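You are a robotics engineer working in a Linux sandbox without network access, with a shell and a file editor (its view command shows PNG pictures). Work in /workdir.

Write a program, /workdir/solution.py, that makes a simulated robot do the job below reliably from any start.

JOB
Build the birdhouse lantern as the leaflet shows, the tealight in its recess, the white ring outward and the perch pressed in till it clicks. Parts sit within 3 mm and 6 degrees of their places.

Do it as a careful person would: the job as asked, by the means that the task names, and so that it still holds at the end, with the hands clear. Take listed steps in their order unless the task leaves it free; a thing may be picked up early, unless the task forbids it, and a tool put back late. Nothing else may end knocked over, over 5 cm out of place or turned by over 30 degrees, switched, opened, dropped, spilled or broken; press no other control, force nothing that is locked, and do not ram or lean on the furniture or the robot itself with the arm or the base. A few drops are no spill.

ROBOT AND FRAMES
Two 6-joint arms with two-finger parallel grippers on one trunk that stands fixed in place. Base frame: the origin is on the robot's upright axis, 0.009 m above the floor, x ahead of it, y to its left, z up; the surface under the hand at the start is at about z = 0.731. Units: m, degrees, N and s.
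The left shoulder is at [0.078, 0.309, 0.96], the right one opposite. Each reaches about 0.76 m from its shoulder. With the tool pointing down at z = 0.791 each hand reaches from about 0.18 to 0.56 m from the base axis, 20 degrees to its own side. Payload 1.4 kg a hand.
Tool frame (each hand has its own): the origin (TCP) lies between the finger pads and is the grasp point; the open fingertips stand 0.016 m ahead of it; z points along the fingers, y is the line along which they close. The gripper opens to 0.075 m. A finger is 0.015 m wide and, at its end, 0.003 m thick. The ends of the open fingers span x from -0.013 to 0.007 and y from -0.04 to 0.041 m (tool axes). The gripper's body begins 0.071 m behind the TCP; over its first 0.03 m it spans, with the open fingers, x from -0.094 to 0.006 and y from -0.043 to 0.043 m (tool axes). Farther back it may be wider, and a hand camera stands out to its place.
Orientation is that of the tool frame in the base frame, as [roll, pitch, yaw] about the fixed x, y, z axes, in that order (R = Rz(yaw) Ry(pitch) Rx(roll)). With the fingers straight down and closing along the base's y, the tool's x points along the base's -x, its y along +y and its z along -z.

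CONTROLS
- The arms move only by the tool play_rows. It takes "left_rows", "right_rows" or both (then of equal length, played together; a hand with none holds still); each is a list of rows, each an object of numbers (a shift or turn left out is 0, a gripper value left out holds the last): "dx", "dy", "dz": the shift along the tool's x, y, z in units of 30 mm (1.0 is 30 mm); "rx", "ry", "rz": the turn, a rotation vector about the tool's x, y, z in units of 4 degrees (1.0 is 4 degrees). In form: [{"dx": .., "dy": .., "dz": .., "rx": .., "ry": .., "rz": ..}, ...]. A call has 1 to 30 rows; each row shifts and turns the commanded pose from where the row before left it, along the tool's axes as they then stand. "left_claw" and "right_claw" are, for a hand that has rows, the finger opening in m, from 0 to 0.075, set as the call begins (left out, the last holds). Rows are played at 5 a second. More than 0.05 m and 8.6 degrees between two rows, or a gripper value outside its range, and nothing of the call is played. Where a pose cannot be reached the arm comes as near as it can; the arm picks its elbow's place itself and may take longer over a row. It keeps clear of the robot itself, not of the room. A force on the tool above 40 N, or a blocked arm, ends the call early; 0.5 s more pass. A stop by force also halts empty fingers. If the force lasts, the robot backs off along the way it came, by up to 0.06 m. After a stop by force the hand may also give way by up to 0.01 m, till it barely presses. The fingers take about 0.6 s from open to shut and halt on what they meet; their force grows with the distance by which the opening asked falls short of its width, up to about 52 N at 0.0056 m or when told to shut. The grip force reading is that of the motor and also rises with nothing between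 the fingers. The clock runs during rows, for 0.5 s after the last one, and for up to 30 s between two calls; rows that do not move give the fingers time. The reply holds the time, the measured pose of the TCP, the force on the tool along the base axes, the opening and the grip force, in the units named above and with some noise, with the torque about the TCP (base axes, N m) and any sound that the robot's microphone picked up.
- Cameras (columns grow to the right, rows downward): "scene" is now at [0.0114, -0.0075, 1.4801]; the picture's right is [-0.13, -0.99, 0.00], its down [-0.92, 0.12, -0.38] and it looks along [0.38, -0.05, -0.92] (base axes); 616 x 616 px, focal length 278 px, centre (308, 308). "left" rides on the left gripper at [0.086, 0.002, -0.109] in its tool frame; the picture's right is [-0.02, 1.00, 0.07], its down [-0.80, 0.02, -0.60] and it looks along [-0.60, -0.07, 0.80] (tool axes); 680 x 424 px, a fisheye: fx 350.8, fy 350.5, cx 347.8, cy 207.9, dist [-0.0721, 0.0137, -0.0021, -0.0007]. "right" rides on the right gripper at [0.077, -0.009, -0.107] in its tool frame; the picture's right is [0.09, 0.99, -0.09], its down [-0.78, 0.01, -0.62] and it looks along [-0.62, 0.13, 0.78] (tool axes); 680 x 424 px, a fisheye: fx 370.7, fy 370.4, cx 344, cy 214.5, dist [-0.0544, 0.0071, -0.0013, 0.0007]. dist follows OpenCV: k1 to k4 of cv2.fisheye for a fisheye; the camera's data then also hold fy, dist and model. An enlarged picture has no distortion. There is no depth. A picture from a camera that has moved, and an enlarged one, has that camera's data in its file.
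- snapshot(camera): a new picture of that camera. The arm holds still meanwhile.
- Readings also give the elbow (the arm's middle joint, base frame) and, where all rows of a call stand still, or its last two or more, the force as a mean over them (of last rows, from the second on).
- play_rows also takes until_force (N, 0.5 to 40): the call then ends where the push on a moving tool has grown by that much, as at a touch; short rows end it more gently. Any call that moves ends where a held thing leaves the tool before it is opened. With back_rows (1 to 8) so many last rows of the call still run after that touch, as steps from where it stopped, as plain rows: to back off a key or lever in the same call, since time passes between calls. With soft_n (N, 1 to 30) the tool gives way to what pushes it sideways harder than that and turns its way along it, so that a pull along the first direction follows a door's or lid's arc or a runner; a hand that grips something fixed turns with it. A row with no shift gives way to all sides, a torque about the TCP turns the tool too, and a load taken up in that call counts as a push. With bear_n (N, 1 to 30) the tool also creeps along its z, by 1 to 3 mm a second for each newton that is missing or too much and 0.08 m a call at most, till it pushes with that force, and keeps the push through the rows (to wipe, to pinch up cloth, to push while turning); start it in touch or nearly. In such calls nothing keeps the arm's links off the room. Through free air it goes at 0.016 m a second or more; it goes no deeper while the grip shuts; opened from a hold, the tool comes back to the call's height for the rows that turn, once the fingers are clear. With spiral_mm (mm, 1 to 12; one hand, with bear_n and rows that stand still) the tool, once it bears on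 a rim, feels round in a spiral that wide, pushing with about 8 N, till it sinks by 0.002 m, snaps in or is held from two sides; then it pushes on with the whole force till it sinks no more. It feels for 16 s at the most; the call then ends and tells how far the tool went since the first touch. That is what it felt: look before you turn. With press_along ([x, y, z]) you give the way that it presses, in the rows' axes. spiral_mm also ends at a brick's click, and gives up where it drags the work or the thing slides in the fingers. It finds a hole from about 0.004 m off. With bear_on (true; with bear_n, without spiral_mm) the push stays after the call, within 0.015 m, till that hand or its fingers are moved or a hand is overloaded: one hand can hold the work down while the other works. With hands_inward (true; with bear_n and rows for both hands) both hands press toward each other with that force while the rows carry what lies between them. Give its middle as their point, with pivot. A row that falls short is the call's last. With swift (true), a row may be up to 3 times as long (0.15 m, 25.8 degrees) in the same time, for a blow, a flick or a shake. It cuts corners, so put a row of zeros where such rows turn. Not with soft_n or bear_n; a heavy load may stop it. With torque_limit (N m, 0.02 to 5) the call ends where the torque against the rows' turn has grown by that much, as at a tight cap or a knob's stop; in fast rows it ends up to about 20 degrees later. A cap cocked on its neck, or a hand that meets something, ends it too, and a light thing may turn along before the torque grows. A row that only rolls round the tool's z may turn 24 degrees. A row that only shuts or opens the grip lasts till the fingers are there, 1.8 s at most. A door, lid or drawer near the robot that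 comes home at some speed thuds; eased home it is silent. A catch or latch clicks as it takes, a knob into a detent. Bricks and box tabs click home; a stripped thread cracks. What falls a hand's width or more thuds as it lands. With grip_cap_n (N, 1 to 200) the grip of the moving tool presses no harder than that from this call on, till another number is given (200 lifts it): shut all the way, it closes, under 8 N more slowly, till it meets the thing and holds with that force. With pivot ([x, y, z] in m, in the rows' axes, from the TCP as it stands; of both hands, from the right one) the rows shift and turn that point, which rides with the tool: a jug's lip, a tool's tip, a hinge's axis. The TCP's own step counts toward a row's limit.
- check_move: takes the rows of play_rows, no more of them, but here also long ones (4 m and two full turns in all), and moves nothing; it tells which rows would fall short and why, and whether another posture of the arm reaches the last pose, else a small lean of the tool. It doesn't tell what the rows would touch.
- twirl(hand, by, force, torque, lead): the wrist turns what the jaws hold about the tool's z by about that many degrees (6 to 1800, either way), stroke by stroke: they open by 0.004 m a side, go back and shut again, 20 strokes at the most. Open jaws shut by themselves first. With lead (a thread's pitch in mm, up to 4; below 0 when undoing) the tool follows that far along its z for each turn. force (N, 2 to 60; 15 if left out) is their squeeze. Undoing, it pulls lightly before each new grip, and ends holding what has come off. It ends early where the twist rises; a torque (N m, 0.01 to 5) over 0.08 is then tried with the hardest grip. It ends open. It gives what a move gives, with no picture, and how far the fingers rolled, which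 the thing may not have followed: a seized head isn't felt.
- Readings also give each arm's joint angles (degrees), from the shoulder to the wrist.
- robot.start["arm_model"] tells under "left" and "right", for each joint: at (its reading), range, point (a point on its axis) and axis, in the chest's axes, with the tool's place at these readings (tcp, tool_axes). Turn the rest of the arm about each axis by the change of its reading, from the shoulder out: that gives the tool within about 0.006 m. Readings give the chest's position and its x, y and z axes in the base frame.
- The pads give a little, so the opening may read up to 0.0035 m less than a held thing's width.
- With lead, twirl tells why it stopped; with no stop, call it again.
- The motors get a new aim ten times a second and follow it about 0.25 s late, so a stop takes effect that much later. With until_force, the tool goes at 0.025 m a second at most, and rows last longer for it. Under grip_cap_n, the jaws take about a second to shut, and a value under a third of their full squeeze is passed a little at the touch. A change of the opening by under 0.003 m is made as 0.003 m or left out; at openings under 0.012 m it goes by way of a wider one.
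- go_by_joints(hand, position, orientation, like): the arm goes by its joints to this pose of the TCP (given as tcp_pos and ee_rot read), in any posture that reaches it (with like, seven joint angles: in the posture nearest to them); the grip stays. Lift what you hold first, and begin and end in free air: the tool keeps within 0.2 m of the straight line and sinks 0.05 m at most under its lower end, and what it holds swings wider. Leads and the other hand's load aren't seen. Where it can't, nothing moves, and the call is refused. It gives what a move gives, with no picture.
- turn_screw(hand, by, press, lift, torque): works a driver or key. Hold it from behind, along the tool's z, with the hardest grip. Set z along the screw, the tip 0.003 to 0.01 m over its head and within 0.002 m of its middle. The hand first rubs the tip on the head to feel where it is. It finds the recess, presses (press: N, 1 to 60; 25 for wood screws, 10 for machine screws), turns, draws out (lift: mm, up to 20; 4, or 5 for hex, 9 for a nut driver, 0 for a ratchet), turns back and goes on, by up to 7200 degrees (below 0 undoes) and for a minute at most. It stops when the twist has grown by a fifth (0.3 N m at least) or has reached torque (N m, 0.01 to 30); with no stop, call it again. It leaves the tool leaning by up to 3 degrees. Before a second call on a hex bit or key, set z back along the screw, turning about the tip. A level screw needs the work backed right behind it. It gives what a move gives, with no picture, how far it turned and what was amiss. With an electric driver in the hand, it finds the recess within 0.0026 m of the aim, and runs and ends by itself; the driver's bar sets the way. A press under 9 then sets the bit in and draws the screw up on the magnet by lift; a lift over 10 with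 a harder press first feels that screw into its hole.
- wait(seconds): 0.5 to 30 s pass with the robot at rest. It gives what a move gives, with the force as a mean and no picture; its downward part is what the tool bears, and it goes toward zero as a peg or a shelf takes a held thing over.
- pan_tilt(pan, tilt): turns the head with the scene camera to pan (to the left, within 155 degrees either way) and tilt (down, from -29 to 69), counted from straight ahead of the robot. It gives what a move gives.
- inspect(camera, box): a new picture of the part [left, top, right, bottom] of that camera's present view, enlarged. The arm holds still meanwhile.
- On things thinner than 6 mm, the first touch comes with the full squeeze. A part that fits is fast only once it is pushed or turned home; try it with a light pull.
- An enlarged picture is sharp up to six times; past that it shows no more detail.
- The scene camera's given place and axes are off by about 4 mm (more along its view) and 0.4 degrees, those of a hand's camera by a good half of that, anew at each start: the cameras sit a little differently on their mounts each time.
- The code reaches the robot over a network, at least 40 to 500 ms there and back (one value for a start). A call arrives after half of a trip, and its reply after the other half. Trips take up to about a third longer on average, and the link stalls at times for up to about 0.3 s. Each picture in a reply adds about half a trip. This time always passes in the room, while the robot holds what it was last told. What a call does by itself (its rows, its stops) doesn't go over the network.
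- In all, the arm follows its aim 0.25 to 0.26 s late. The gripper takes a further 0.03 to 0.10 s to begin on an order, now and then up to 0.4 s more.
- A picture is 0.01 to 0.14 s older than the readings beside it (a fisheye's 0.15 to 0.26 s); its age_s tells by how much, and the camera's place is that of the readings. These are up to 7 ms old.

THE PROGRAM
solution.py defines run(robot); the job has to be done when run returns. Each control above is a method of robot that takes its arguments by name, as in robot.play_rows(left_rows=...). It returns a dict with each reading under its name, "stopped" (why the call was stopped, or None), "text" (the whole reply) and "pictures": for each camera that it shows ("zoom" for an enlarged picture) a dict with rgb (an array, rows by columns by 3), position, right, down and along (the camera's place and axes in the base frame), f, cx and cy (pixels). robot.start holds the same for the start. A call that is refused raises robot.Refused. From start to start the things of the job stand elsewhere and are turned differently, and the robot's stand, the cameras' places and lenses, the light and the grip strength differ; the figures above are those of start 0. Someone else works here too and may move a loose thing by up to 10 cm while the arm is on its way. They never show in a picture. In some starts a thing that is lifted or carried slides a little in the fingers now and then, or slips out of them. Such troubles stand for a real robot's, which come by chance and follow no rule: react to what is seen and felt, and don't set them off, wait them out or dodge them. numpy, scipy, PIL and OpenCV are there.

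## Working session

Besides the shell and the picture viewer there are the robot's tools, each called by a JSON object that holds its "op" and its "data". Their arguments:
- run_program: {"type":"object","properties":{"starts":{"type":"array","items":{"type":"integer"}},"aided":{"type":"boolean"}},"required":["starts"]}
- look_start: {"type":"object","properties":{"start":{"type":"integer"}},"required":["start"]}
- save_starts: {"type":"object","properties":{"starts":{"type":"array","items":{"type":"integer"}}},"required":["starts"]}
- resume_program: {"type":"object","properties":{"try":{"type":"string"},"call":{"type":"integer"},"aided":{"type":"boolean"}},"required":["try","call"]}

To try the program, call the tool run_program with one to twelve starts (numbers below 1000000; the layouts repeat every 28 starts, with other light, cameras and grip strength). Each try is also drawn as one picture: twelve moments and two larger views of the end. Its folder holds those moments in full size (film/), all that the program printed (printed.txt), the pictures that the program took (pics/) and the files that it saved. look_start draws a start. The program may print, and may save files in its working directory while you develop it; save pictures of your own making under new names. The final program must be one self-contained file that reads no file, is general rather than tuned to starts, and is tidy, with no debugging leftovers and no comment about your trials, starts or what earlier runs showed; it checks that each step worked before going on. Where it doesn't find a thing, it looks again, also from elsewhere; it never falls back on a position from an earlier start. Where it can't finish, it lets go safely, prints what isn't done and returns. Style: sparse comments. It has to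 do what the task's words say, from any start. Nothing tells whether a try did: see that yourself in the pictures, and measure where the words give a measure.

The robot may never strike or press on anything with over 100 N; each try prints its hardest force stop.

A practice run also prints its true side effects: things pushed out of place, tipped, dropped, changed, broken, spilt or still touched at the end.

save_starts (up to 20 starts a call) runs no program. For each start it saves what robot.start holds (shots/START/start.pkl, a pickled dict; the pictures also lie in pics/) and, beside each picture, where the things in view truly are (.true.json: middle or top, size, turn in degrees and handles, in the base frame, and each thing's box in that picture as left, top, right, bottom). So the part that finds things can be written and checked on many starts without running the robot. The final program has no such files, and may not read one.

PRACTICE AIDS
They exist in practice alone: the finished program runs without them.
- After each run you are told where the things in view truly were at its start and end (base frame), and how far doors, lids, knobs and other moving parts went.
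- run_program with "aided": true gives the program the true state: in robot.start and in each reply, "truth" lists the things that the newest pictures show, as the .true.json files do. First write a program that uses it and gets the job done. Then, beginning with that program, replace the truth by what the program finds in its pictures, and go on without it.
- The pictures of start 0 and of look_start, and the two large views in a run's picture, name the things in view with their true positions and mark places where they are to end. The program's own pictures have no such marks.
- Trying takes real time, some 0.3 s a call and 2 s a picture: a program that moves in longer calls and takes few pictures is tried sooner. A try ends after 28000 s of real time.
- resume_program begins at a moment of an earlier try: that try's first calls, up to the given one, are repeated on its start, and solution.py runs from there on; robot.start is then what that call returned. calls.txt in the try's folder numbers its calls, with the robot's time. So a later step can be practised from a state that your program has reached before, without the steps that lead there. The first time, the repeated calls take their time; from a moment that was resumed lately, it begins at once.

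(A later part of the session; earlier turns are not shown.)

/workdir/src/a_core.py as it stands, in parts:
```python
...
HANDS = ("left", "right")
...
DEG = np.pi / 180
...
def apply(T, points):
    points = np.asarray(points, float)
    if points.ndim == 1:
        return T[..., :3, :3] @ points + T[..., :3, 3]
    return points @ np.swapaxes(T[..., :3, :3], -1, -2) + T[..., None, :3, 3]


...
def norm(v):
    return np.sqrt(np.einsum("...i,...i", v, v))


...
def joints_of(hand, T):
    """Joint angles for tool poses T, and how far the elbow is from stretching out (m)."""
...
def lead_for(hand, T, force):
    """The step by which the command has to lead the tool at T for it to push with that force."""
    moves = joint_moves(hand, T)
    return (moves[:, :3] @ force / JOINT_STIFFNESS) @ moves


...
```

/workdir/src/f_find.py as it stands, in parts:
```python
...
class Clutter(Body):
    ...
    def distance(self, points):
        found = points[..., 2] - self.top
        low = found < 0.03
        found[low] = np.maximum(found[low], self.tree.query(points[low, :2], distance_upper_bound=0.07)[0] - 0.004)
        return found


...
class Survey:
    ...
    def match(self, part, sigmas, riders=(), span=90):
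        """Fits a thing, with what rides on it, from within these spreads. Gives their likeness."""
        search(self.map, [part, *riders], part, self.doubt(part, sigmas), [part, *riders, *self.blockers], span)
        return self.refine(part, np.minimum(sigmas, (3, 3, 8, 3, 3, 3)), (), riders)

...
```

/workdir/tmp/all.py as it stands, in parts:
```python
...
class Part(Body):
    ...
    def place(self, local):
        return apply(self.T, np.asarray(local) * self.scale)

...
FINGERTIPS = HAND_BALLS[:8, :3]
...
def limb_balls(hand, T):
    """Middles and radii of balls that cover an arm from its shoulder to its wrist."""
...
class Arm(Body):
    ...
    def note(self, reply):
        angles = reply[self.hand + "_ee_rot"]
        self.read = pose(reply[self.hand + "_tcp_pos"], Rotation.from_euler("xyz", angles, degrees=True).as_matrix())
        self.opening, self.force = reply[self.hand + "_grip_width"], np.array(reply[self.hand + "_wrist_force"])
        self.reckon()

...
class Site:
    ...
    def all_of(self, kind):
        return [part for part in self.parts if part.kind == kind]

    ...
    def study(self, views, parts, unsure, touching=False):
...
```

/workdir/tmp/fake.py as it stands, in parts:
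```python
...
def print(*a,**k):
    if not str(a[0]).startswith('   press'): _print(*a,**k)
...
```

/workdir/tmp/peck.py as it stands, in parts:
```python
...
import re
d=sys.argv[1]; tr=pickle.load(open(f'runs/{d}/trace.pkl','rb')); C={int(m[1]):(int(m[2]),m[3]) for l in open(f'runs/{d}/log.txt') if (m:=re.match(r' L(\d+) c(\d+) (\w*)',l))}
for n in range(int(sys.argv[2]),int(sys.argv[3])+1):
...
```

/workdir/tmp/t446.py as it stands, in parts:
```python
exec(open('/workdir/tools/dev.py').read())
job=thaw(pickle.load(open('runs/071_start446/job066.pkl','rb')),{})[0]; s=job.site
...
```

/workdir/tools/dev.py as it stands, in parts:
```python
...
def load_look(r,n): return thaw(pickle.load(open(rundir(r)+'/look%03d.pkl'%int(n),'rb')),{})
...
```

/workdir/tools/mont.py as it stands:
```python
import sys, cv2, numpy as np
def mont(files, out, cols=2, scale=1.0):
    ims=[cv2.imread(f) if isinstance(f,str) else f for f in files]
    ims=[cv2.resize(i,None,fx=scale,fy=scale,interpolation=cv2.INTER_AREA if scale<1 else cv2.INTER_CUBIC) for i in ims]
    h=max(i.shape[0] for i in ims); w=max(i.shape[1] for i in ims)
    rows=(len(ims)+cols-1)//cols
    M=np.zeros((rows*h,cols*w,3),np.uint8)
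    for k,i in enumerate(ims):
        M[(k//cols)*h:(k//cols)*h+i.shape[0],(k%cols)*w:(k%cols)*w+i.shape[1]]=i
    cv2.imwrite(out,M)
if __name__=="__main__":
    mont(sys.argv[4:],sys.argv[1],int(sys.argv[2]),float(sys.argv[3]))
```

View /workdir/tmp/a.png

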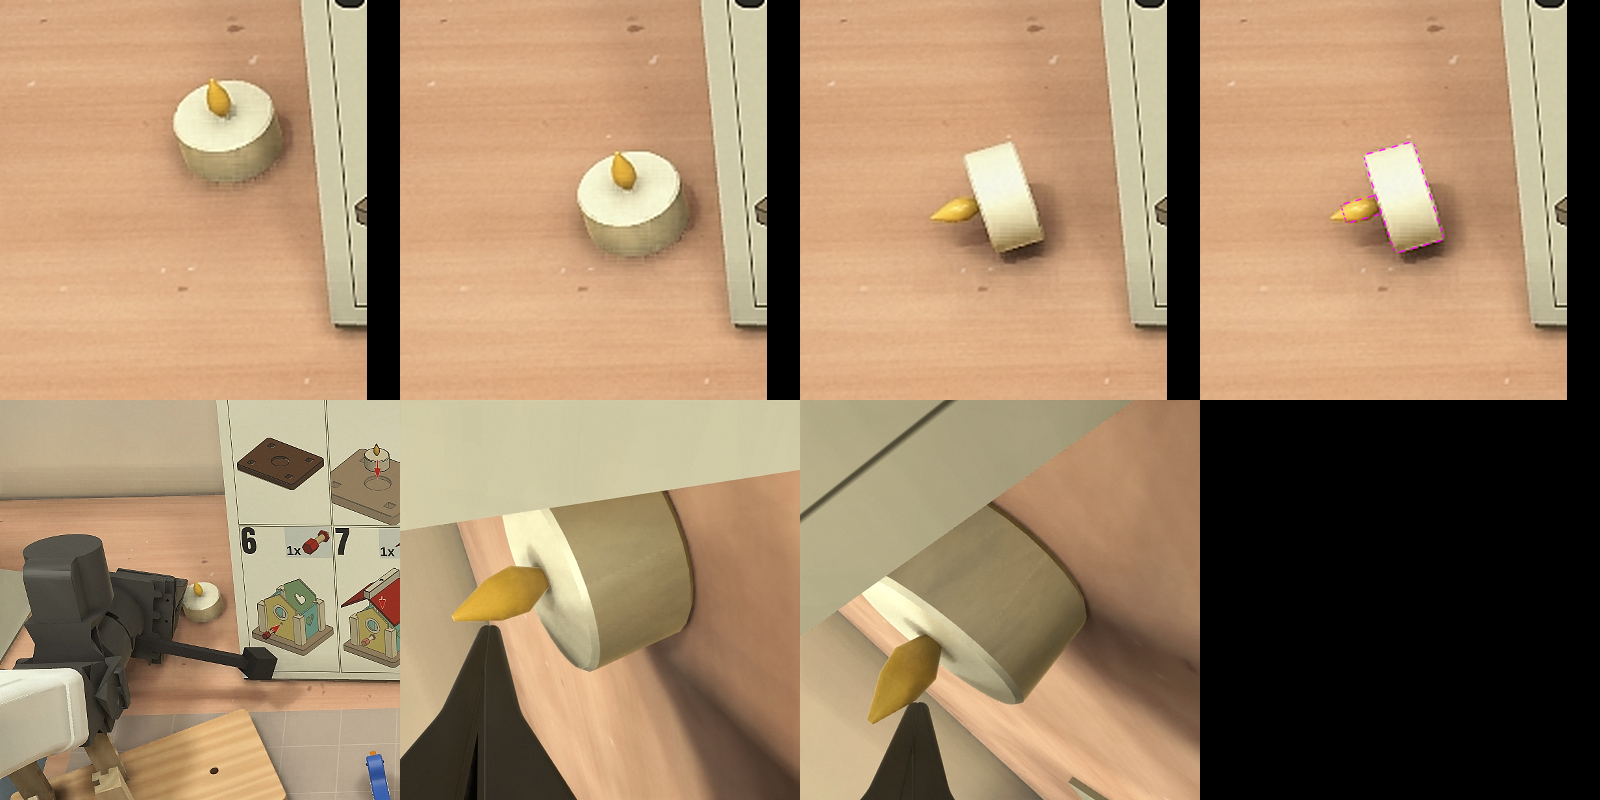

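```bash
cd /workdir && for d in runs/0[5-7]*; do awk -v d=$(basename $d) '/^DRAG/{a=$0} /^dragged/{print d, a, $0}' $d/log.txt 2>/dev/null; done | cut -c1-150; echo; grep -l "leant" runs/*/log.txt | while read f; do echo $f $(grep -o "the [a-z ]* leant on something, up to [0-9]* N" $f | sort -k10 -n | tail -1); done
```

```text
052_start39 DRAG c17 tealight left [ -90. -156.] dragged [7.1 4.0 -0.5 | 0.0 0.0 -14.0]
052_start39 DRAG c46 tealight left [ -90. -156.] dragged [4.1 10.1 -0.8 | -0.0 -0.0 14.1]
052_start39 DRAG c73 tealight left [ -90. -156.] dragged [2.4 7.7 0.2 | 0.0 0.0 0.0]
052_start39 DRAG c103 tealight left [ -90. -156.] dragged [7.5 20.4 -0.3 | -0.0 -0.0 0.0]
052_start39 DRAG c134 tealight left [ -90. -156.] dragged [3.3 10.1 0.5 | 0.0 -0.0 -6.9]
052_start54 DRAG c17 tealight left [-120.    0.] dragged [-1.1 2.2 5.1 | -0.0 -0.0 13.6]
052_start54 DRAG c47 tealight left [-104.   60.] dragged [3.8 -2.9 0.3 | -0.0 0.0 1.0]
052_start54 DRAG c77 tealight left [-120.    0.] dragged [8.5 13.6 -0.2 | 0.0 -0.0 0.2]
053_start39 DRAG c17 tealight left [-127. -127.] dragged [-256.1 -24.7 16.3 | 89.5 9.6 -1.4]
053_start54 DRAG c17 tealight left [-120.    0.] dragged [-41.2 3.0 4.7 | 0.0 -0.0 7.9]
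053_start54 DRAG c43 tealight left [-90.   0.] dragged [-19.2 0.5 0.4 | -0.0 -0.0 -0.3]
053_start54 DRAG c71 tealight left [-60.   0.] dragged [6.7 -14.2 -0.2 | 0.0 0.0 7.4]
053_start54 DRAG c95 tealight left [-58.  16.] dragged [-6.8 13.0 0.2 | -0.0 -0.0 -7.2]
053_start54 DRAG c121 tealight left [-58.  16.] dragged [0.7 -0.1 -0.1 | -0.0 -0.0 0.0]
053_start54 DRAG c145 tealight left [-58.  16.] dragged [4.0 8.4 -0.1 | -0.0 -0.0 -0.7]
057_start39 DRAG c17 tealight left [ -90. -156.] 8N dragged [-70.4 -144.0 -0.5 | 0.0 0.0 -13.9]
057_start54 DRAG c17 tealight left [-120.    0.] 8N dragged [-96.9 -10.2 -0.0 | -0.0 -0.0 14.8]
057_start54 DRAG c40 tealight left [-26.  15.] 8N dragged [-24.1 8.7 5.2 | 0.0 -0.0 1.0]
058_start41 DRAG c542 perch right [-42. -42.] 8N dragged [-3.1 -7.5 -0.1 | -0.0 -0.0 -0.4]
058_start41 DRAG c565 perch right [-52. -30.] 8N dragged [-0.1 0.7 -0.0 | -0.0 -0.0 0.6]
058_start41 DRAG c587 perch right [-42. -42.] 0N dragged [-30.1 -33.0 -0.1 | -0.0 -0.0 2.2]
059_start78 DRAG c17 tealight left [-90.   0.] 8N dragged [-75.1 -4.0 3.4 | 0.0 0.0 -0.2]
059_start78 DRAG c660 perch right [-64. -64.] 0N dragged [-27.9 -34.7 -0.3 | -0.0 -0.0 32.4]
060_start82 DRAG c17 tealight left [-120.    0.] 8N dragged [-89.9 -4.3 0.6 | -0.0 -0.0 6.7]
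061_start71 DRAG c728 wall rack left [16. 58.] 8N dragged [2.0 0.8 -0.5 | -0.0 -0.0 0.6]
061_start71 DRAG c754 wall rack left [16. 58.] 8N dragged [5.5 47.9 0.6 | -0.0 -0.0 3.8]
062_start207 DRAG c17 tealight left [ -75. -130.] 8N dragged [-21.3 -49.3 -1.0 | 0.0 -0.0 0.5]
062_start207 DRAG c42 tealight right [-106. -106.] 8N dragged [-77.9 -84.9 -0.9 | -0.0 0.0 6.7]
065_start270 DRAG c856 wall rack left [30.  0.] 8N dragged [15.3 5.0 0.0 | -0.0 -0.0 1.2]
066_start319 DRAG c17 tealight left [ -90. -156.] 8N dragged [-74.7 -151.2 -2.9 | 0.0 -0.0 1.9]
068_start375 DRAG c17 tealight left [ -75. -130.] 8N dragged [-63.6 -122.7 1.2 | 0.0 -0.0 -0.8]
068_start375 DRAG c44 tealight right [-90.   0.] 8N dragged [-71.6 2.4 -1.9 | -0.0 0.0 0.7]
068_start375 DRAG c665 perch right [ 45. -78.] 0N dragged [13.9 -67.9 0.0 | 0.0 0.0 -59.2]
068_start381 DRAG c17 tealight left [-8. 29.] 8N dragged [-6.6 18.6 -3.4 | -0.0 -0.0 -4.0]
068_start390 DRAG c17 tealight right [-64. -64.] 8N dragged [-51.9 -38.4 37.5 | -35.0 156.3 -9.0]
071_start430 DRAG c529 perch right [ 0. 30.] 8N dragged [-12.4 14.1 -0.0 | 0.0 -0.0 29.1]
071_start431 DRAG c17 tealight left [ -90. -156.] 8N dragged [-70.3 -145.6 -0.3 | 0.0 -0.0 2.7]
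071_start446 DRAG c17 tealight left [-60.   0.] 8N dragged [-43.3 -4.4 4.5 | 0.0 -0.0 6.7]
071_start446 DRAG c43 tealight left [-90.   0.] 8N dragged [-1.5 -0.3 18.9 | 22.9 -121.6 -123.5]

runs/044_start26/log.txt the left wrist leant on something, up to 9 N
runs/057_start54/log.txt the left forearm leant on something, up to 5 N
runs/071_start446/log.txt the left forearm leant on something, up to 7 N
```

```bash
cd /workdir && cat > tmp/dr.py <<'E'
exec(open('/workdir/tools/dev.py').read())
import re
for d in ['057_start39','057_start54','059_start78','060_start82','062_start207','066_start319','068_start375','068_start381','071_start431','071_start446']:
    L=open(f'runs/{d}/log.txt').read().split('\n')
    if not os.path.exists(f'runs/{d}/trace.pkl'): continue
    tr=pickle.load(open(f'runs/{d}/trace.pkl','rb'))
    for i,l in enumerate(L):
        if l.startswith('DRAG') and 'tealight' in l:
            hand=l.split()[3]; looks=[m for x in L[i:i+40] if (m:=re.match(r' L(\d+) c(\d+)',x))][:2]; n,c0=int(looks[1][1]),int(looks[1][2])
            res=next(x for x in L[i:] if x.startswith('dragged'))
            job,a=load_look(d,n); s=job.site; s.study(*a); arm=s.arms[HANDS.index(hand)]; (t,)=s.all_of('tealight')
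            tips=lambda:(lambda p:(p[p[:,2].argmin()]-t.place(Z*0.0186))*1000)(apply(arm.T,FINGERTIPS))
            print(d,l[l.index('['):],res[8:22],'q',(joints_of(hand,arm.read)[0]/DEG).round(),'lead',(lead_for(hand,arm.read,-8*Z)[:3]*1000).round())
            out=[]
            for c in [c for c in sorted(tr) if c>c0][:6]:
                arm.note(tr[c]); out.append('%s f%s'%(tips().round().astype(int).tolist(),arm.force.round().astype(int).tolist()))
                if norm(tips()[:2])>28: break
            print('    ',*out[-3:])
E
python3 tmp/dr.py
```

```text
057_start39 [ -90. -156.] 8N [-70.4 -144.0  q [-20.  77. -45. -84.  24.  59.] lead [-26.   8. -41.]
     [9, 10, 4] f[-7, 3, 1] [6, 10, -9] f[-7, 2, 13] [-76, -141, -8] f[4, 2, 10]
057_start54 [-120.    0.] 8N [-96.9 -10.2 - q [  -8.   84.  -50. -100.   13.   67.] lead [-24.   4. -55.]
     [8, 10, 3] f[-4, 1, 2] [8, 9, -11] f[-5, 1, 11] [-86, 7, -12] f[7, 0, 10]
057_start54 [-26.  15.] 8N [-24.1 8.7 5.2 q [-17.  64. -28. -75.   1. -92.] lead [-26.   4. -33.]
     [-13, -1, -8] f[4, -2, 8] [-13, -3, 11] f[-3, 1, 0] [-14, -3, 11] f[4, -1, -2]
059_start78 [-90.   0.] 8N [-75.1 -4.0 3. q [  2.  71. -29. -96.   3. -72.] lead [-26.  -4. -44.]
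     [9, -8, 0] f[-6, 1, 2] [9, -8, -8] f[-2, 0, 12] [-58, -8, -7] f[5, 1, 11]
060_start82 [-120.    0.] 8N [-89.9 -4.3 0. q [ -6.  83. -50. -95.   5.  60.] lead [-26.   5. -51.]
     [9, 9, 3] f[-6, 1, 2] [10, 8, -7] f[-2, 0, 11] [-79, 5, -7] f[6, 0, 12]
062_start207 [ -75. -130.] 8N [-21.3 -49.3 - q [-22.  78. -49. -78.  30.  67.] lead [-26.   7. -40.]
     [6, 11, 2] f[-5, 3, 1] [6, 11, -7] f[-2, 1, 12] [-73, -97, -22] f[2, 6, 8]
062_start207 [-106. -106.] 8N [-77.9 -84.9 - q [ 28.  79. -41. -96.  16.  84.] lead [-24. -13. -51.]
     [-1, 13, 0] f[4, 2, -2] [0, 12, -11] f[-6, -3, 11] [-80, -76, -11] f[0, 2, 14]
066_start319 [ -90. -156.] 8N [-74.7 -151.2  q [-15.  79. -51. -75.   5.  76.] lead [-26.  10. -40.]
     [12, 7, 4] f[-6, 2, 2] [10, 8, -10] f[-7, 2, 12] [-71, -146, -9] f[-1, 4, 11]
068_start375 [ -75. -130.] 8N [-63.6 -122.7  q [-17.  78. -49. -79.  14.  68.] lead [-27.   9. -42.]
     [9, 9, 3] f[0, 0, 1] [9, 8, -8] f[-3, 0, 11] [-58, -117, -7] f[4, 1, 10]
068_start375 [-90.   0.] 8N [-71.6 2.4 -1. q [  20.   68.  -31.  -76.   -9. -101.] lead [-26. -11. -36.]
     [11, -8, 3] f[1, 1, 0] [8, -8, -7] f[0, 0, 12] [-61, -3, -7] f[1, -2, 12]
068_start381 [-8. 29.] 8N [-6.6 18.6 -3. q [-12.  69. -34. -72. -32. -96.] lead [-24.  10. -33.]
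     [-12, 11, -7] f[3, -3, 7] [-11, 11, 13] f[-3, 0, -1] [-11, 11, 13] f[-2, 1, -1]
071_start431 [ -90. -156.] 8N [-70.3 -145.6  q [-20.  77. -46. -83.  24.  59.] lead [-26.   8. -41.]
     [9, 10, 2] f[-5, 2, 1] [8, 9, -8] f[1, -1, 11] [-76, -143, -8] f[-2, 4, 10]
071_start446 [-60.   0.] 8N [-43.3 -4.4 4. q [  -6.   83.  -44. -105.    5.   75.] lead [-23.   4. -55.]
     [5, 11, -21] f[-4, 2, 18] [-26, 8, -9] f[4, 1, 11] [-27, 9, 9] f[0, 0, -2]
071_start446 [-90.   0.] 8N [-1.5 -0.3 18. q [-12.  73. -36. -92.  24.  57.] lead [-27.   4. -43.]
     [7, 11, 1] f[3, -1, 0] [8, 17, -7] f[-1, 3, 8] [-75, 13, -21] f[9, 0, 5]
```

```bash
cd /workdir && grep "leant" runs/057_start54/log.txt | head -3; cat > tmp/fore2.py <<'E'
exec(open('/workdir/tools/dev.py').read())
for d in ('057_start54','060_start82','071_start446'):
    job,a=load_look(d,2); s=job.site; arm=s.arms[0]; tr=pickle.load(open(f'runs/{d}/trace.pkl','rb')); print(d,s.level,s.scale,[(l.origin*1000).round() for l in s.leaflets])
    for c in sorted(tr):
        if 22<c<33:
            arm.note(tr[c]); m,r=limb_balls('left',arm.T); q=joints_of('left',arm.T)[0]
            post=min(s.all_of('post'),key=lambda p:p.distance(m[13:14])[0])
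            print('  ',c,((post.distance(m[11:])-r[11:])*1000).round(),((post.place(Z*.08)-m[13])*1000).round())
E
python3 tmp/fore2.py; python3 - <<'E'
import cv2
a=cv2.imread('/workdir/runs/071_start446/pics/032_zoom.png'); b=cv2.imread('/workdir/runs/071_start446/film/10_404s.png'); c=cv2.imread('/workdir/runs/071_start446/film/00_0s.png')
import numpy as np
print(a.shape,b.shape)
cv2.imwrite('/workdir/tmp/a.png',np.hstack([cv2.resize(a,(600,600)),cv2.resize(c[190:430,290:530],(600,600),interpolation=cv2.INTER_CUBIC)]))
E
```

```text
  !c26 the left forearm leant on something, up to 5 N
  !c28 the left forearm leant on something, up to 5 N
057_start54 0.74 0.9936007862488977 [array([ 623., -762.,  740.]), array([730., 599., 740.]), array([649., -66., 740.])]
   23 [50. 50. 22. 50. 56.] [ 11.  21. -62.]
   25 [50. 50. 18. 50. 56.] [ 11.  21. -57.]
   26 [50. 40.  8. 50. 52.] [  9.  23. -47.]
   28 [50. 50. 50. 50. 56.] [ -48.   67. -122.]
   30 [50. 50. 50. 50. 56.] [ -49.   67. -142.]
   31 [50. 50. 50. 50. 56.] [ -49.   67. -142.]
060_start82 0.7411092599955453 0.9817468239018953 [array([ 625., -745.,  741.]), array([718., 595., 741.]), array([645., -62., 741.])]
   24 [50. 50. 40. 50. 56.] [  2.   1. -80.]
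   25 [50. 50. 35. 50. 56.] [  0.   1. -75.]
   28 [50. 50. 31. 50. 56.] [ -1.   3. -71.]
   29 [50. 50. 24. 50. 56.] [ -4.   4. -64.]
   30 [50. 50. 50. 50. 56.] [ -64.   47. -132.]
   31 [50. 50. 50. 50. 56.] [ -63.   46. -151.]
   32 [50. 50. 50. 50. 56.] [ -63.   45. -151.]
071_start446 0.7444757663696645 0.9944150231453971 [array([730., 600., 744.]), array([ 631., -764.,  744.]), array([651., -75., 744.])]
   24 [50. 42. 10. 50. 53.] [  9.  -4. -50.]
   25 [50. 43. 10. 50. 52.] [ 11.  -2. -50.]
   28 [50. 41.  8. 50. 52.] [ 10.  -2. -48.]
   29 [50. 40.  8. 50. 51.] [ 10.  -4. -48.]
   30 [50. 38.  6. 50. 50.] [ 10.  -3. -46.]
   31 [50. 29. -1. 50. 42.] [  5.  -3. -39.]
   32 [50. 50. 29. 50. 56.] [ 25.   2. -67.]
(616, 616, 3) (400, 640, 3)
```

View /workdir/tmp/a.png

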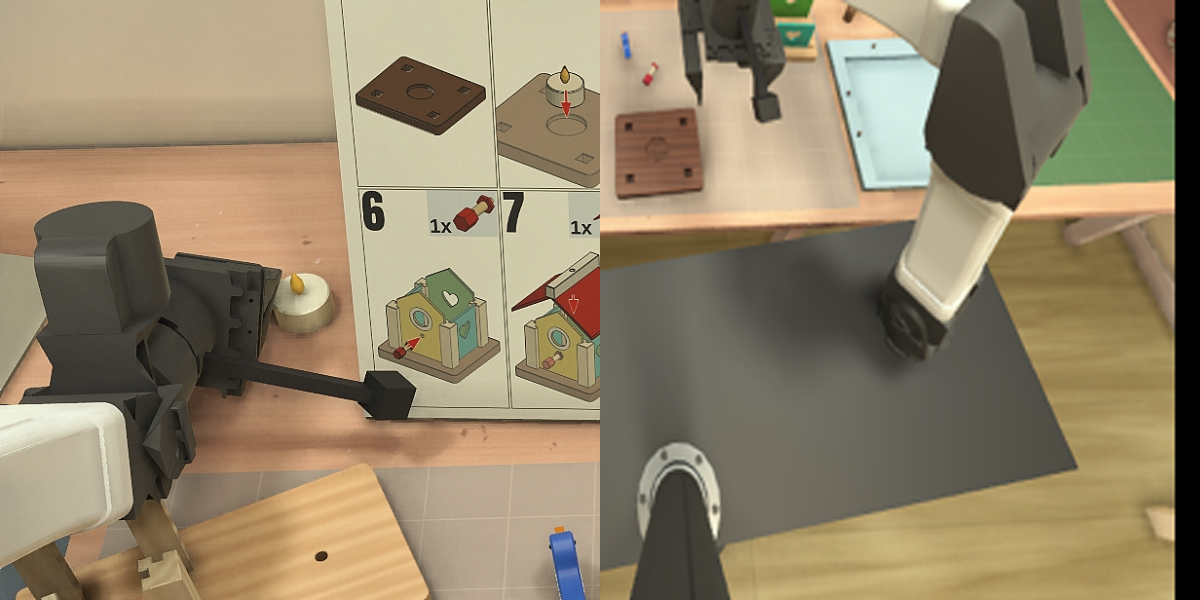

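```bash
cd /workdir && ls && wc -l src/*.py && grep -n "def " src/e_robot.py src/h_plan.py src/i_job.py
```

```text
__pycache__
exp
old
pics
runs
shots
solution.py
src
start0
tmp
tools
   264 src/a_core.py
   166 src/b_shape.py
    80 src/c_kit.py
   207 src/d_fit.py
   214 src/e_robot.py
   379 src/f_find.py
   241 src/g_site.py
   603 src/h_plan.py
   647 src/i_job.py
  2801 total
src/e_robot.py:21:def hand_balls(opening):
src/e_robot.py:27:def hand_parts(opening, tool=None):
src/e_robot.py:31:def limb_balls(hand, T):
src/e_robot.py:43:def own_room(hand, T):
src/e_robot.py:59:    def __init__(self, eye):
src/e_robot.py:67:    def kinship(self, hand, read):
src/e_robot.py:70:    def rates(self, hand, read):
src/e_robot.py:83:    def offset(self, hand, read):
src/e_robot.py:86:    def expect(self, arms):
src/e_robot.py:98:    def learn(self, arms, before, after):
src/e_robot.py:106:    def take_scale(self):
src/e_robot.py:115:    def __init__(self, hand, robot, errors):
src/e_robot.py:123:    def note(self, reply):
src/e_robot.py:129:    def reckon(self):
src/e_robot.py:132:    def at(self, T):
src/e_robot.py:137:    def setting(self, T):
src/e_robot.py:144:    def mounted(self, picture):
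src/e_robot.py:149:    def backlash(self):
src/e_robot.py:154:    def hides(self, points, eye):
src/e_robot.py:163:    def distance(self, points):
src/e_robot.py:168:    def rows(self, aims):
src/e_robot.py:174:    def play(self, *paths, **options):
src/e_robot.py:194:    def move(self, T, stride=0.02, **options):
src/e_robot.py:200:    def steer(self, T, points=((0, 0, 0),), within=0.0008, tries=3):
src/e_robot.py:208:    def ease(self, *ways):
src/e_robot.py:212:    def grip(self, opening, force=200):
src/h_plan.py:5:def around(a, b, step):
src/h_plan.py:9:def mirrored(*holds):
src/h_plan.py:13:def edgewise(x, width, heights):
src/h_plan.py:49:    def __init__(self, part, flops=()):
src/h_plan.py:69:    def skewed(self, part, k, yaw, lean):
src/h_plan.py:74:    def clashes(self, first, second):
src/h_plan.py:87:    def chains(self, first, last, changes, limit):
src/h_plan.py:106:def plain_grasps(kind, scale):
src/h_plan.py:110:def cheapest(costs, count):
src/h_plan.py:114:def alike(A, B, within):
src/h_plan.py:119:def backed(T, distance):
src/h_plan.py:124:def shortfall(value, least, enough):
src/h_plan.py:129:def posture_cost(hand, T):
src/h_plan.py:136:def way_out(seat):
src/h_plan.py:140:def drawn_out(seat, distance):
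src/h_plan.py:145:def depth_of(part):
src/h_plan.py:149:def entry_of(seat):
src/h_plan.py:154:def tool_for(part, seat, distance):
src/h_plan.py:159:def skewed(T, centre, angle):
src/h_plan.py:163:def swept(hand, T, shift, sag=0.0):
src/h_plan.py:171:def slide_way(A, B):
src/h_plan.py:176:def attitudes(heading, dip, roll):
src/h_plan.py:206:    def __init__(self, site):
src/h_plan.py:209:    def gaps(self, arm, T, opening, things):
src/h_plan.py:215:    def distance(self, points, things):
src/h_plan.py:221:    def cost(self, arm, stations, opening, things):
src/h_plan.py:233:    def floored(self, T):
src/h_plan.py:238:    def approach(self, T):
src/h_plan.py:242:    def skews(self, part):
src/h_plan.py:255:    def picks(self, arm, part, grasps):
src/h_plan.py:269:    def places(self, arm, seats, grasps, things):
src/h_plan.py:285:    def touches(self, arm, R, points, way, things):
src/h_plan.py:292:    def backing(self, arm, seat, things):
src/h_plan.py:298:    def handover(self, giver, grasps, first, second):
src/h_plan.py:309:    def roomy(self, part, poses):
src/h_plan.py:318:    def relay(self, part, grasps, picks, places):
src/h_plan.py:327:        def visits(ways, drop=0.0):
src/h_plan.py:343:    def free_place(self, arm):
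src/h_plan.py:357:    def plan(self, part, grasps, picks, places):
src/h_plan.py:375:    def plans(self, parts, seat_groups):
src/h_plan.py:383:    def shifts(self, part):
src/h_plan.py:391:    def purchase(self, part, way, R, on_top):
src/h_plan.py:406:    def drag(self, part, shift, rather_on_top):
src/h_plan.py:424:    def astray(self, rack):
src/h_plan.py:428:    def strain(self, part):
src/h_plan.py:433:    def burden(self, rack, kind, limit):
src/h_plan.py:445:    def handles(self, root):
src/h_plan.py:454:    def best_handle(self, root, way, handles):
src/h_plan.py:468:    def stands_firm(self, root, T):
src/h_plan.py:474:    def in_way(self, root, way):
src/h_plan.py:480:    def shove(self, root, burden, movable):
src/h_plan.py:500:    def escapes(self, arm, q, strays):
src/h_plan.py:514:    def ways(self, arm, start, goal):
src/h_plan.py:522:    def route(self, arm, T):
src/h_plan.py:535:    def clearance(self, arm, T):
src/h_plan.py:544:    def safety(self, arm, path, end):
src/h_plan.py:556:    def lookout(self, arm, focus, stations):
src/h_plan.py:586:def meeting_poses(hand):
src/h_plan.py:594:def joint_path(hand, postures):
src/i_job.py:12:def squeeze_for(part):
src/i_job.py:16:def tips_of(part):
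src/i_job.py:21:def draggable(part):
src/i_job.py:25:def sits_in(part):
src/i_job.py:31:    def __init__(self, robot):
src/i_job.py:39:    def seats(self, kind):
src/i_job.py:57:    def house(self):
src/i_job.py:60:    def loose(self, kind):
src/i_job.py:63:    def free_seats(self, kind):
src/i_job.py:67:    def next_plan(self, kind):
src/i_job.py:73:    def rehearse(self, front, limit=np.inf):
src/i_job.py:90:    def travel(self, arm, T):
src/i_job.py:98:    def make_way(self, arm, focus, stations):
src/i_job.py:102:    def park(self):
src/i_job.py:107:    def close_in(self, arm, part):
src/i_job.py:119:    def miss(self, part, reason):
src/i_job.py:126:    def clasp(self, arm, part, grasps, k, skew):
src/i_job.py:128:        def goal(short=0.0):
src/i_job.py:155:    def take(self, arm, part, grasps, k, skew=(0, 0)):
src/i_job.py:160:    def lift(self, arm, part):
src/i_job.py:172:    def fetch(self, plan):
src/i_job.py:191:    def check_hold(self, arm, setting=()):
src/i_job.py:200:    def shove(self, plan):
src/i_job.py:215:    def rearrange(self, root, burden, bearable, movable=frozenset()):
src/i_job.py:232:    def shelve(self, roof):
src/i_job.py:244:    def set_down(self, arm, place):
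src/i_job.py:252:    def release(self, arm, place):
src/i_job.py:259:    def lay_aside(self, arm):
src/i_job.py:270:    def drag(self, arm, part, T, shift, force):
src/i_job.py:286:    def bring_nearer(self, plan):
src/i_job.py:293:        def after(shift, cost):
src/i_job.py:298:        def picking():
src/i_job.py:316:    def put_back(self, rack):
src/i_job.py:330:    def aim_for(self, seat):
src/i_job.py:338:    def watch(self, arm, seat, touching=False):
src/i_job.py:356:    def peck(self, arm, seat, back=None):
src/i_job.py:389:    def lower(self, arm, seat, slide):
src/i_job.py:406:    def centre_roof(self, arm):
src/i_job.py:423:    def back_up(self, arm, seat):
src/i_job.py:435:    def squeeze(self, arm, seat, back):
src/i_job.py:458:    def press(self, arm, seat):
src/i_job.py:476:    def draw_back(self, arm, seat):
src/i_job.py:483:    def put_in(self, arm, seat, slide):
src/i_job.py:509:    def surveys(self, first):
src/i_job.py:519:    def hunt(self, part, scene):
src/i_job.py:532:    def review(self):
src/i_job.py:547:    def step(self, kind):
src/i_job.py:575:    def carry_out(self, plan):
src/i_job.py:588:    def undone(self):
src/i_job.py:591:    def prepare(self):
src/i_job.py:600:    def build(self):
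src/i_job.py:617:    def tidy(self):
src/i_job.py:625:    def stand_down(self):
src/i_job.py:637:def run(robot):
```

```bash
cd /workdir && cat src/e_robot.py
```

```text
# ---------------------------------------------------------------- the robot

WIDE_OPEN, FINGERTIP = 0.075, 0.016
HAND_MASS_AT = np.array([-0.03, 0, -0.11])
# sections through a finger: z, how far it reaches along x, its thickness, and a margin (mm)
FINGER_RIBS = [(16, -5, 3, 0.5), (8, -14, 4, 0.5), (0, -22, 6, 1), (-10, -33, 8, 2), (-20, -44, 13, 2.5), (-30, -57, 18, 3),
               (-42, -86, 24, 3), (-58, -92, 26, 3)]
FINGER_BALLS = [(x, side * y, z, margin) for z, end, back, margin in FINGER_RIBS
                for x in np.linspace(end, 6, 2 + (6 - end) // 24) for side in (1, -1) for y in (0.5, back)]
FINGER_BALLS += [(x, side * y, z, margin) for a, b in zip(FINGER_RIBS, FINGER_RIBS[1:])
                 for z, end, back, margin in np.linspace(a, b, 2 + int(norm(np.subtract(a, b)[:2]) / (4 + 2 * a[3])))[1:-1]
                 for x, y in ((end, 0.5), (6, back)) for side in (1, -1)]
HAND_BALLS = np.array(FINGER_BALLS + [(x, y, -73, 15) for x in (-82, -56, -32, -6) for y in (-32, 0, 32)]
                      + [(-44, 0, z, 31) for z in (-100, -125, -150, -170)] + [(-78, 0, -96, 21), (90, -3, -120, 27)]
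                      + [(x, 0, -120, 9) for x in (-5, 12, 29, 46, 63)]) / 1000
FINGERTIPS = HAND_BALLS[:8, :3]


def hand_balls(opening):
    """Middles and radii of balls that cover a hand, in its tool frame."""
    sides = np.sign(HAND_BALLS[:, 1]) * (np.arange(len(HAND_BALLS)) < len(FINGER_BALLS))
    return HAND_BALLS[:, :3] + np.multiply.outer(opening, np.outer(sides, Y / 2)), HAND_BALLS[:, 3]


def hand_parts(opening, tool=None):
    return [Part(kind, pose(Y * side * opening / 2), 1.0, tool) for kind, side in (("finger", 1), ("thumb", -1), ("palm", 0))]


def limb_balls(hand, T):
    """Middles and radii of balls that cover an arm from its shoulder to its wrist."""
    q = joints_of(hand, T)[0]
    shoulder, elbow, wrist, knuckle = np.moveaxis(arm_points(hand, q), -2, 0)
    across = np.stack([-np.sin(q[..., 0]), np.cos(q[..., 0]), 0 * q[..., 0]], -1)
    motor = np.cross(across, unit(wrist - knuckle))
    crook = elbow + 0.06 * np.cross(unit(wrist - elbow), across)
    middles = [a + (b - a) * t for a, b in ((shoulder, elbow), (crook, wrist)) for t in np.linspace(0, 1, 7)]
    middles += [knuckle + 0.06 * motor, (wrist + knuckle) / 2 + 0.05 * motor]
    return np.stack(middles, -2), np.array([0.048] * 9 + [0.04] * 5 + [0.04, 0.034])


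def own_room(hand, T):
    """The free space between an upper arm and its hand's camera or fingers."""
    limbs, outermost = limb_balls(hand, T)[0][..., :7, None, :], apply(T, np.array([(0.09, 0, -0.12), (0, 0, 0)]))
    return norm(limbs - outermost[..., None, :, :]).min((-1, -2)) - 0.064


class Errors:
    """A running estimate of how far the tools truly are from their readings.

    Shared by the arms: shift, yaw and scale of the scene camera's world. For each arm: joint offsets, play and
    sag under gravity, and a remainder that holds only near the posture of the last look.
    """

    SHARED = [0.007, 0.007, 0.006, 0.5 * DEG, 0.011]
    OWN = np.r_[np.array([0.5, 0.5, 0.5, 1.3, 1.3, 1.3, 0.35, 0.35, 0.35, 1, 1, 3, 3]) * DEG, np.ones(9)]

    def __init__(self, eye):
        self.eye, self.anchors = eye, {hand: np.zeros(6) for hand in HANDS}
        self.covariance = np.diag(np.r_[self.SHARED, self.OWN, self.OWN] ** 2)
        self.state = np.zeros(len(self.covariance))
        self.columns = dict(zip(HANDS, np.split(np.arange(5, len(self.state)), 2)))
        for columns in self.columns.values():
            self.state[columns[6:9]] = 0.9 * DEG

    def kinship(self, hand, read):
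        return np.exp(-(norm(joints_of(hand, read)[0] - self.anchors[hand]) / 0.7) ** 2)

    def rates(self, hand, read):
        points, axes = joint_axes(hand, read)
        out = read[:3, 3] - self.eye
        joints = joint_moves(hand, read).T
        levers = (np.cross(apply(read, HAND_MASS_AT) - points, -Z) * axes).sum(1)
        loaded = np.tanh(levers[3:] / (0.02, 0.02, 0.008))
        remainder = np.c_[joints * np.r_[0.15, 0.1, 0.1, 0.8 - 0.6 * loaded ** 2] * DEG, np.eye(6, 3) * 5e-4]
        J = np.zeros((6, len(self.state)))
        J[:3, :3], J[:, 3], J[:3, 4] = np.eye(3), np.r_[np.cross(Z, out), Z], out
        J[:, self.columns[hand]] = np.c_[joints, joints[:, 3:] * loaded, (joints * levers)[:, 1:5],
                                         remainder * self.kinship(hand, read)]
        return J

    def offset(self, hand, read):
        return self.rates(hand, read) @ self.state

    def expect(self, arms):
        """Moves on to a look from the arms' present postures and gives the joint doubt of their poses."""
        for arm in arms:
            kin, local = self.kinship(arm.hand, arm.read), self.columns[arm.hand][13:]
            self.state[local] *= kin
            self.covariance[local] *= kin
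            self.covariance[:, local] *= kin
            self.covariance[local, local] += 1 - 0.7 * kin ** 2
            self.anchors[arm.hand] = joints_of(arm.hand, arm.read)[0]
        J = np.vstack([self.rates(arm.hand, arm.read) for arm in arms])
        return J @ self.covariance @ J.T

    def learn(self, arms, before, after):
        """Takes in the poses that a look gave the arms, and how it narrowed their doubt."""
        J = np.vstack([self.rates(arm.hand, arm.read) for arm in arms])
        gain = self.covariance @ J.T @ np.linalg.inv(before)
        self.state += gain @ (np.concatenate([gap(arm.read, arm.T) for arm in arms]) - J @ self.state)
        narrowed = self.covariance - gain @ (before - after) @ gain.T
        self.covariance = (narrowed + narrowed.T) / 2

    def take_scale(self):
        """The factor by which the scene camera's world has to grow; it then counts as done."""
        factor, self.state[4] = 1 / (1 + self.state[4]), 0
        return factor


class Arm(Body):
    """One arm. Its pose is the true one of its tool, as far as that is known."""

    def __init__(self, hand, robot, errors):
        super().__init__(np.eye(4))
        self.hand, self.robot, self.errors = hand, robot, errors
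        self.load, self.other, self.squeezing = None, None, False
        self.note(robot.start)
        self.aim, self.mount = self.read, Body(np.eye(4), self)
        self.lens = self.mounted(robot.start["pictures"][hand])

    def note(self, reply):
        angles = reply[self.hand + "_ee_rot"]
        self.read = pose(reply[self.hand + "_tcp_pos"], Rotation.from_euler("xyz", angles, degrees=True).as_matrix())
        self.opening, self.force = reply[self.hand + "_grip_width"], np.array(reply[self.hand + "_wrist_force"])
        self.reckon()

    def reckon(self):
        self.seat = nudged(self.read, self.errors.offset(self.hand, self.read))

    def at(self, T):
        double = copy.copy(self)
        double.seat = T
        return double

    def setting(self, T):
        """The reading at which the tool truly is at T."""
        read = T
        for _ in range(3):
            read = nudged(T, -self.errors.offset(self.hand, read))
        return read

    def mounted(self, picture):
        view = View.of(picture)
        view.seat, view.parent = inverse(self.read) @ view.seat, self.mount
        return view

    def backlash(self):
        """How far a touch may move the tool within the play of its wrist, as a covariance."""
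        moves = joint_moves(self.hand, self.read)[3:] * DEG
        return moves.T @ moves

    def hides(self, points, eye):
        middles, radii = limb_balls(self.hand, self.T)
        rays = unit(points - eye)
        along = np.clip(rays @ (middles - eye).T, 0.03, norm(points - eye)[:, None])
        hidden = (norm(eye + along[..., None] * rays[:, None] - middles) < radii).any(1)
        for part in hand_parts(self.opening, self):
            hidden[~hidden] = part.hides(points[~hidden], eye + 0.02 * rays[~hidden])
        return hidden

    def distance(self, points):
        middles, radii = limb_balls(self.hand, self.T)
        limbs = (norm(points[..., None, :] - middles) - radii).min(-1)
        return np.min([limbs] + [part.distance(points) for part in hand_parts(self.opening, self)], 0)

    def rows(self, aims):
        poses = np.array([self.aim, *aims])
        steps = inverse(poses[:-1]) @ poses[1:]
        return [dict(zip(("dx", "dy", "dz", "rx", "ry", "rz"), map(float, row)))
                for row in np.c_[steps[:, :3, 3] / 0.03, turn_vector(steps[:, :3, :3]) / (4 * DEG)]]

    def play(self, *paths, **options):
        """Sends the commanded pose along a path, and that of the other arm along a second. Gives the last reply."""
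        arms = (self, self.other)
        for first in range(0, len(paths[0]), 30):
            legs = {arm: path[first:first + 30] for arm, path in zip(arms, paths)}
            reply = self.robot.play_rows(**{arm.hand + "_rows": arm.rows(leg) for arm, leg in legs.items()}, **options)
            cut = reply["stopped"] or "out of reach" in reply["text"]
            for arm in arms:
                lead = gap(arm.read, arm.aim)
                arm.note(reply)
                arm.aim = nudged(arm.read, lead) if arm not in legs else arm.read if cut else legs[arm][-1]
            for arm in arms:
                if arm.load and (arm.opening < 0.001 or arm is self and "left the tool" in str(reply["stopped"])):
                    kind = arm.load.kind
                    arm.load.lose(fall=1.0)
                    raise Trouble(f"the {kind} slipped out of the fingers")
            if cut:
                break
        return reply

    def move(self, T, stride=0.02, **options):
        """Takes the tool straight to T."""
        step = gap(self.read, self.setting(T))
        count = int(max(norm(step[:3]) / stride, norm(step[3:]) / (5 * DEG))) + 1
        return self.play(nudged(self.aim, np.r_[1:count + 1, count][:, None] / count * step), **options)

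    def steer(self, T, points=((0, 0, 0),), within=0.0008, tries=3):
        """Moves to T and works against the joints' friction till these points of the tool are in place."""
        for _ in range(tries):
            if self.move(T)["stopped"]:
                raise Trouble(f"the {self.hand} hand met something")
            if norm((apply(self.T, points) - apply(T, points)) * (1, 1, 0.5)).max() < within:
                break

    def ease(self, *ways):
        """Rocks the tool a little along each of these directions."""
        self.play([shifted(self.aim, way * reach) for way in ways for reach in (0.002, -0.002, 0.0012, -0.0006, 0)])

    def grip(self, opening, force=200):
        self.squeezing = opening == 0
        return self.play([self.aim] * 2, **{self.hand + "_claw": float(np.clip(opening, 0, WIDE_OPEN))}, grip_cap_n=force)
```

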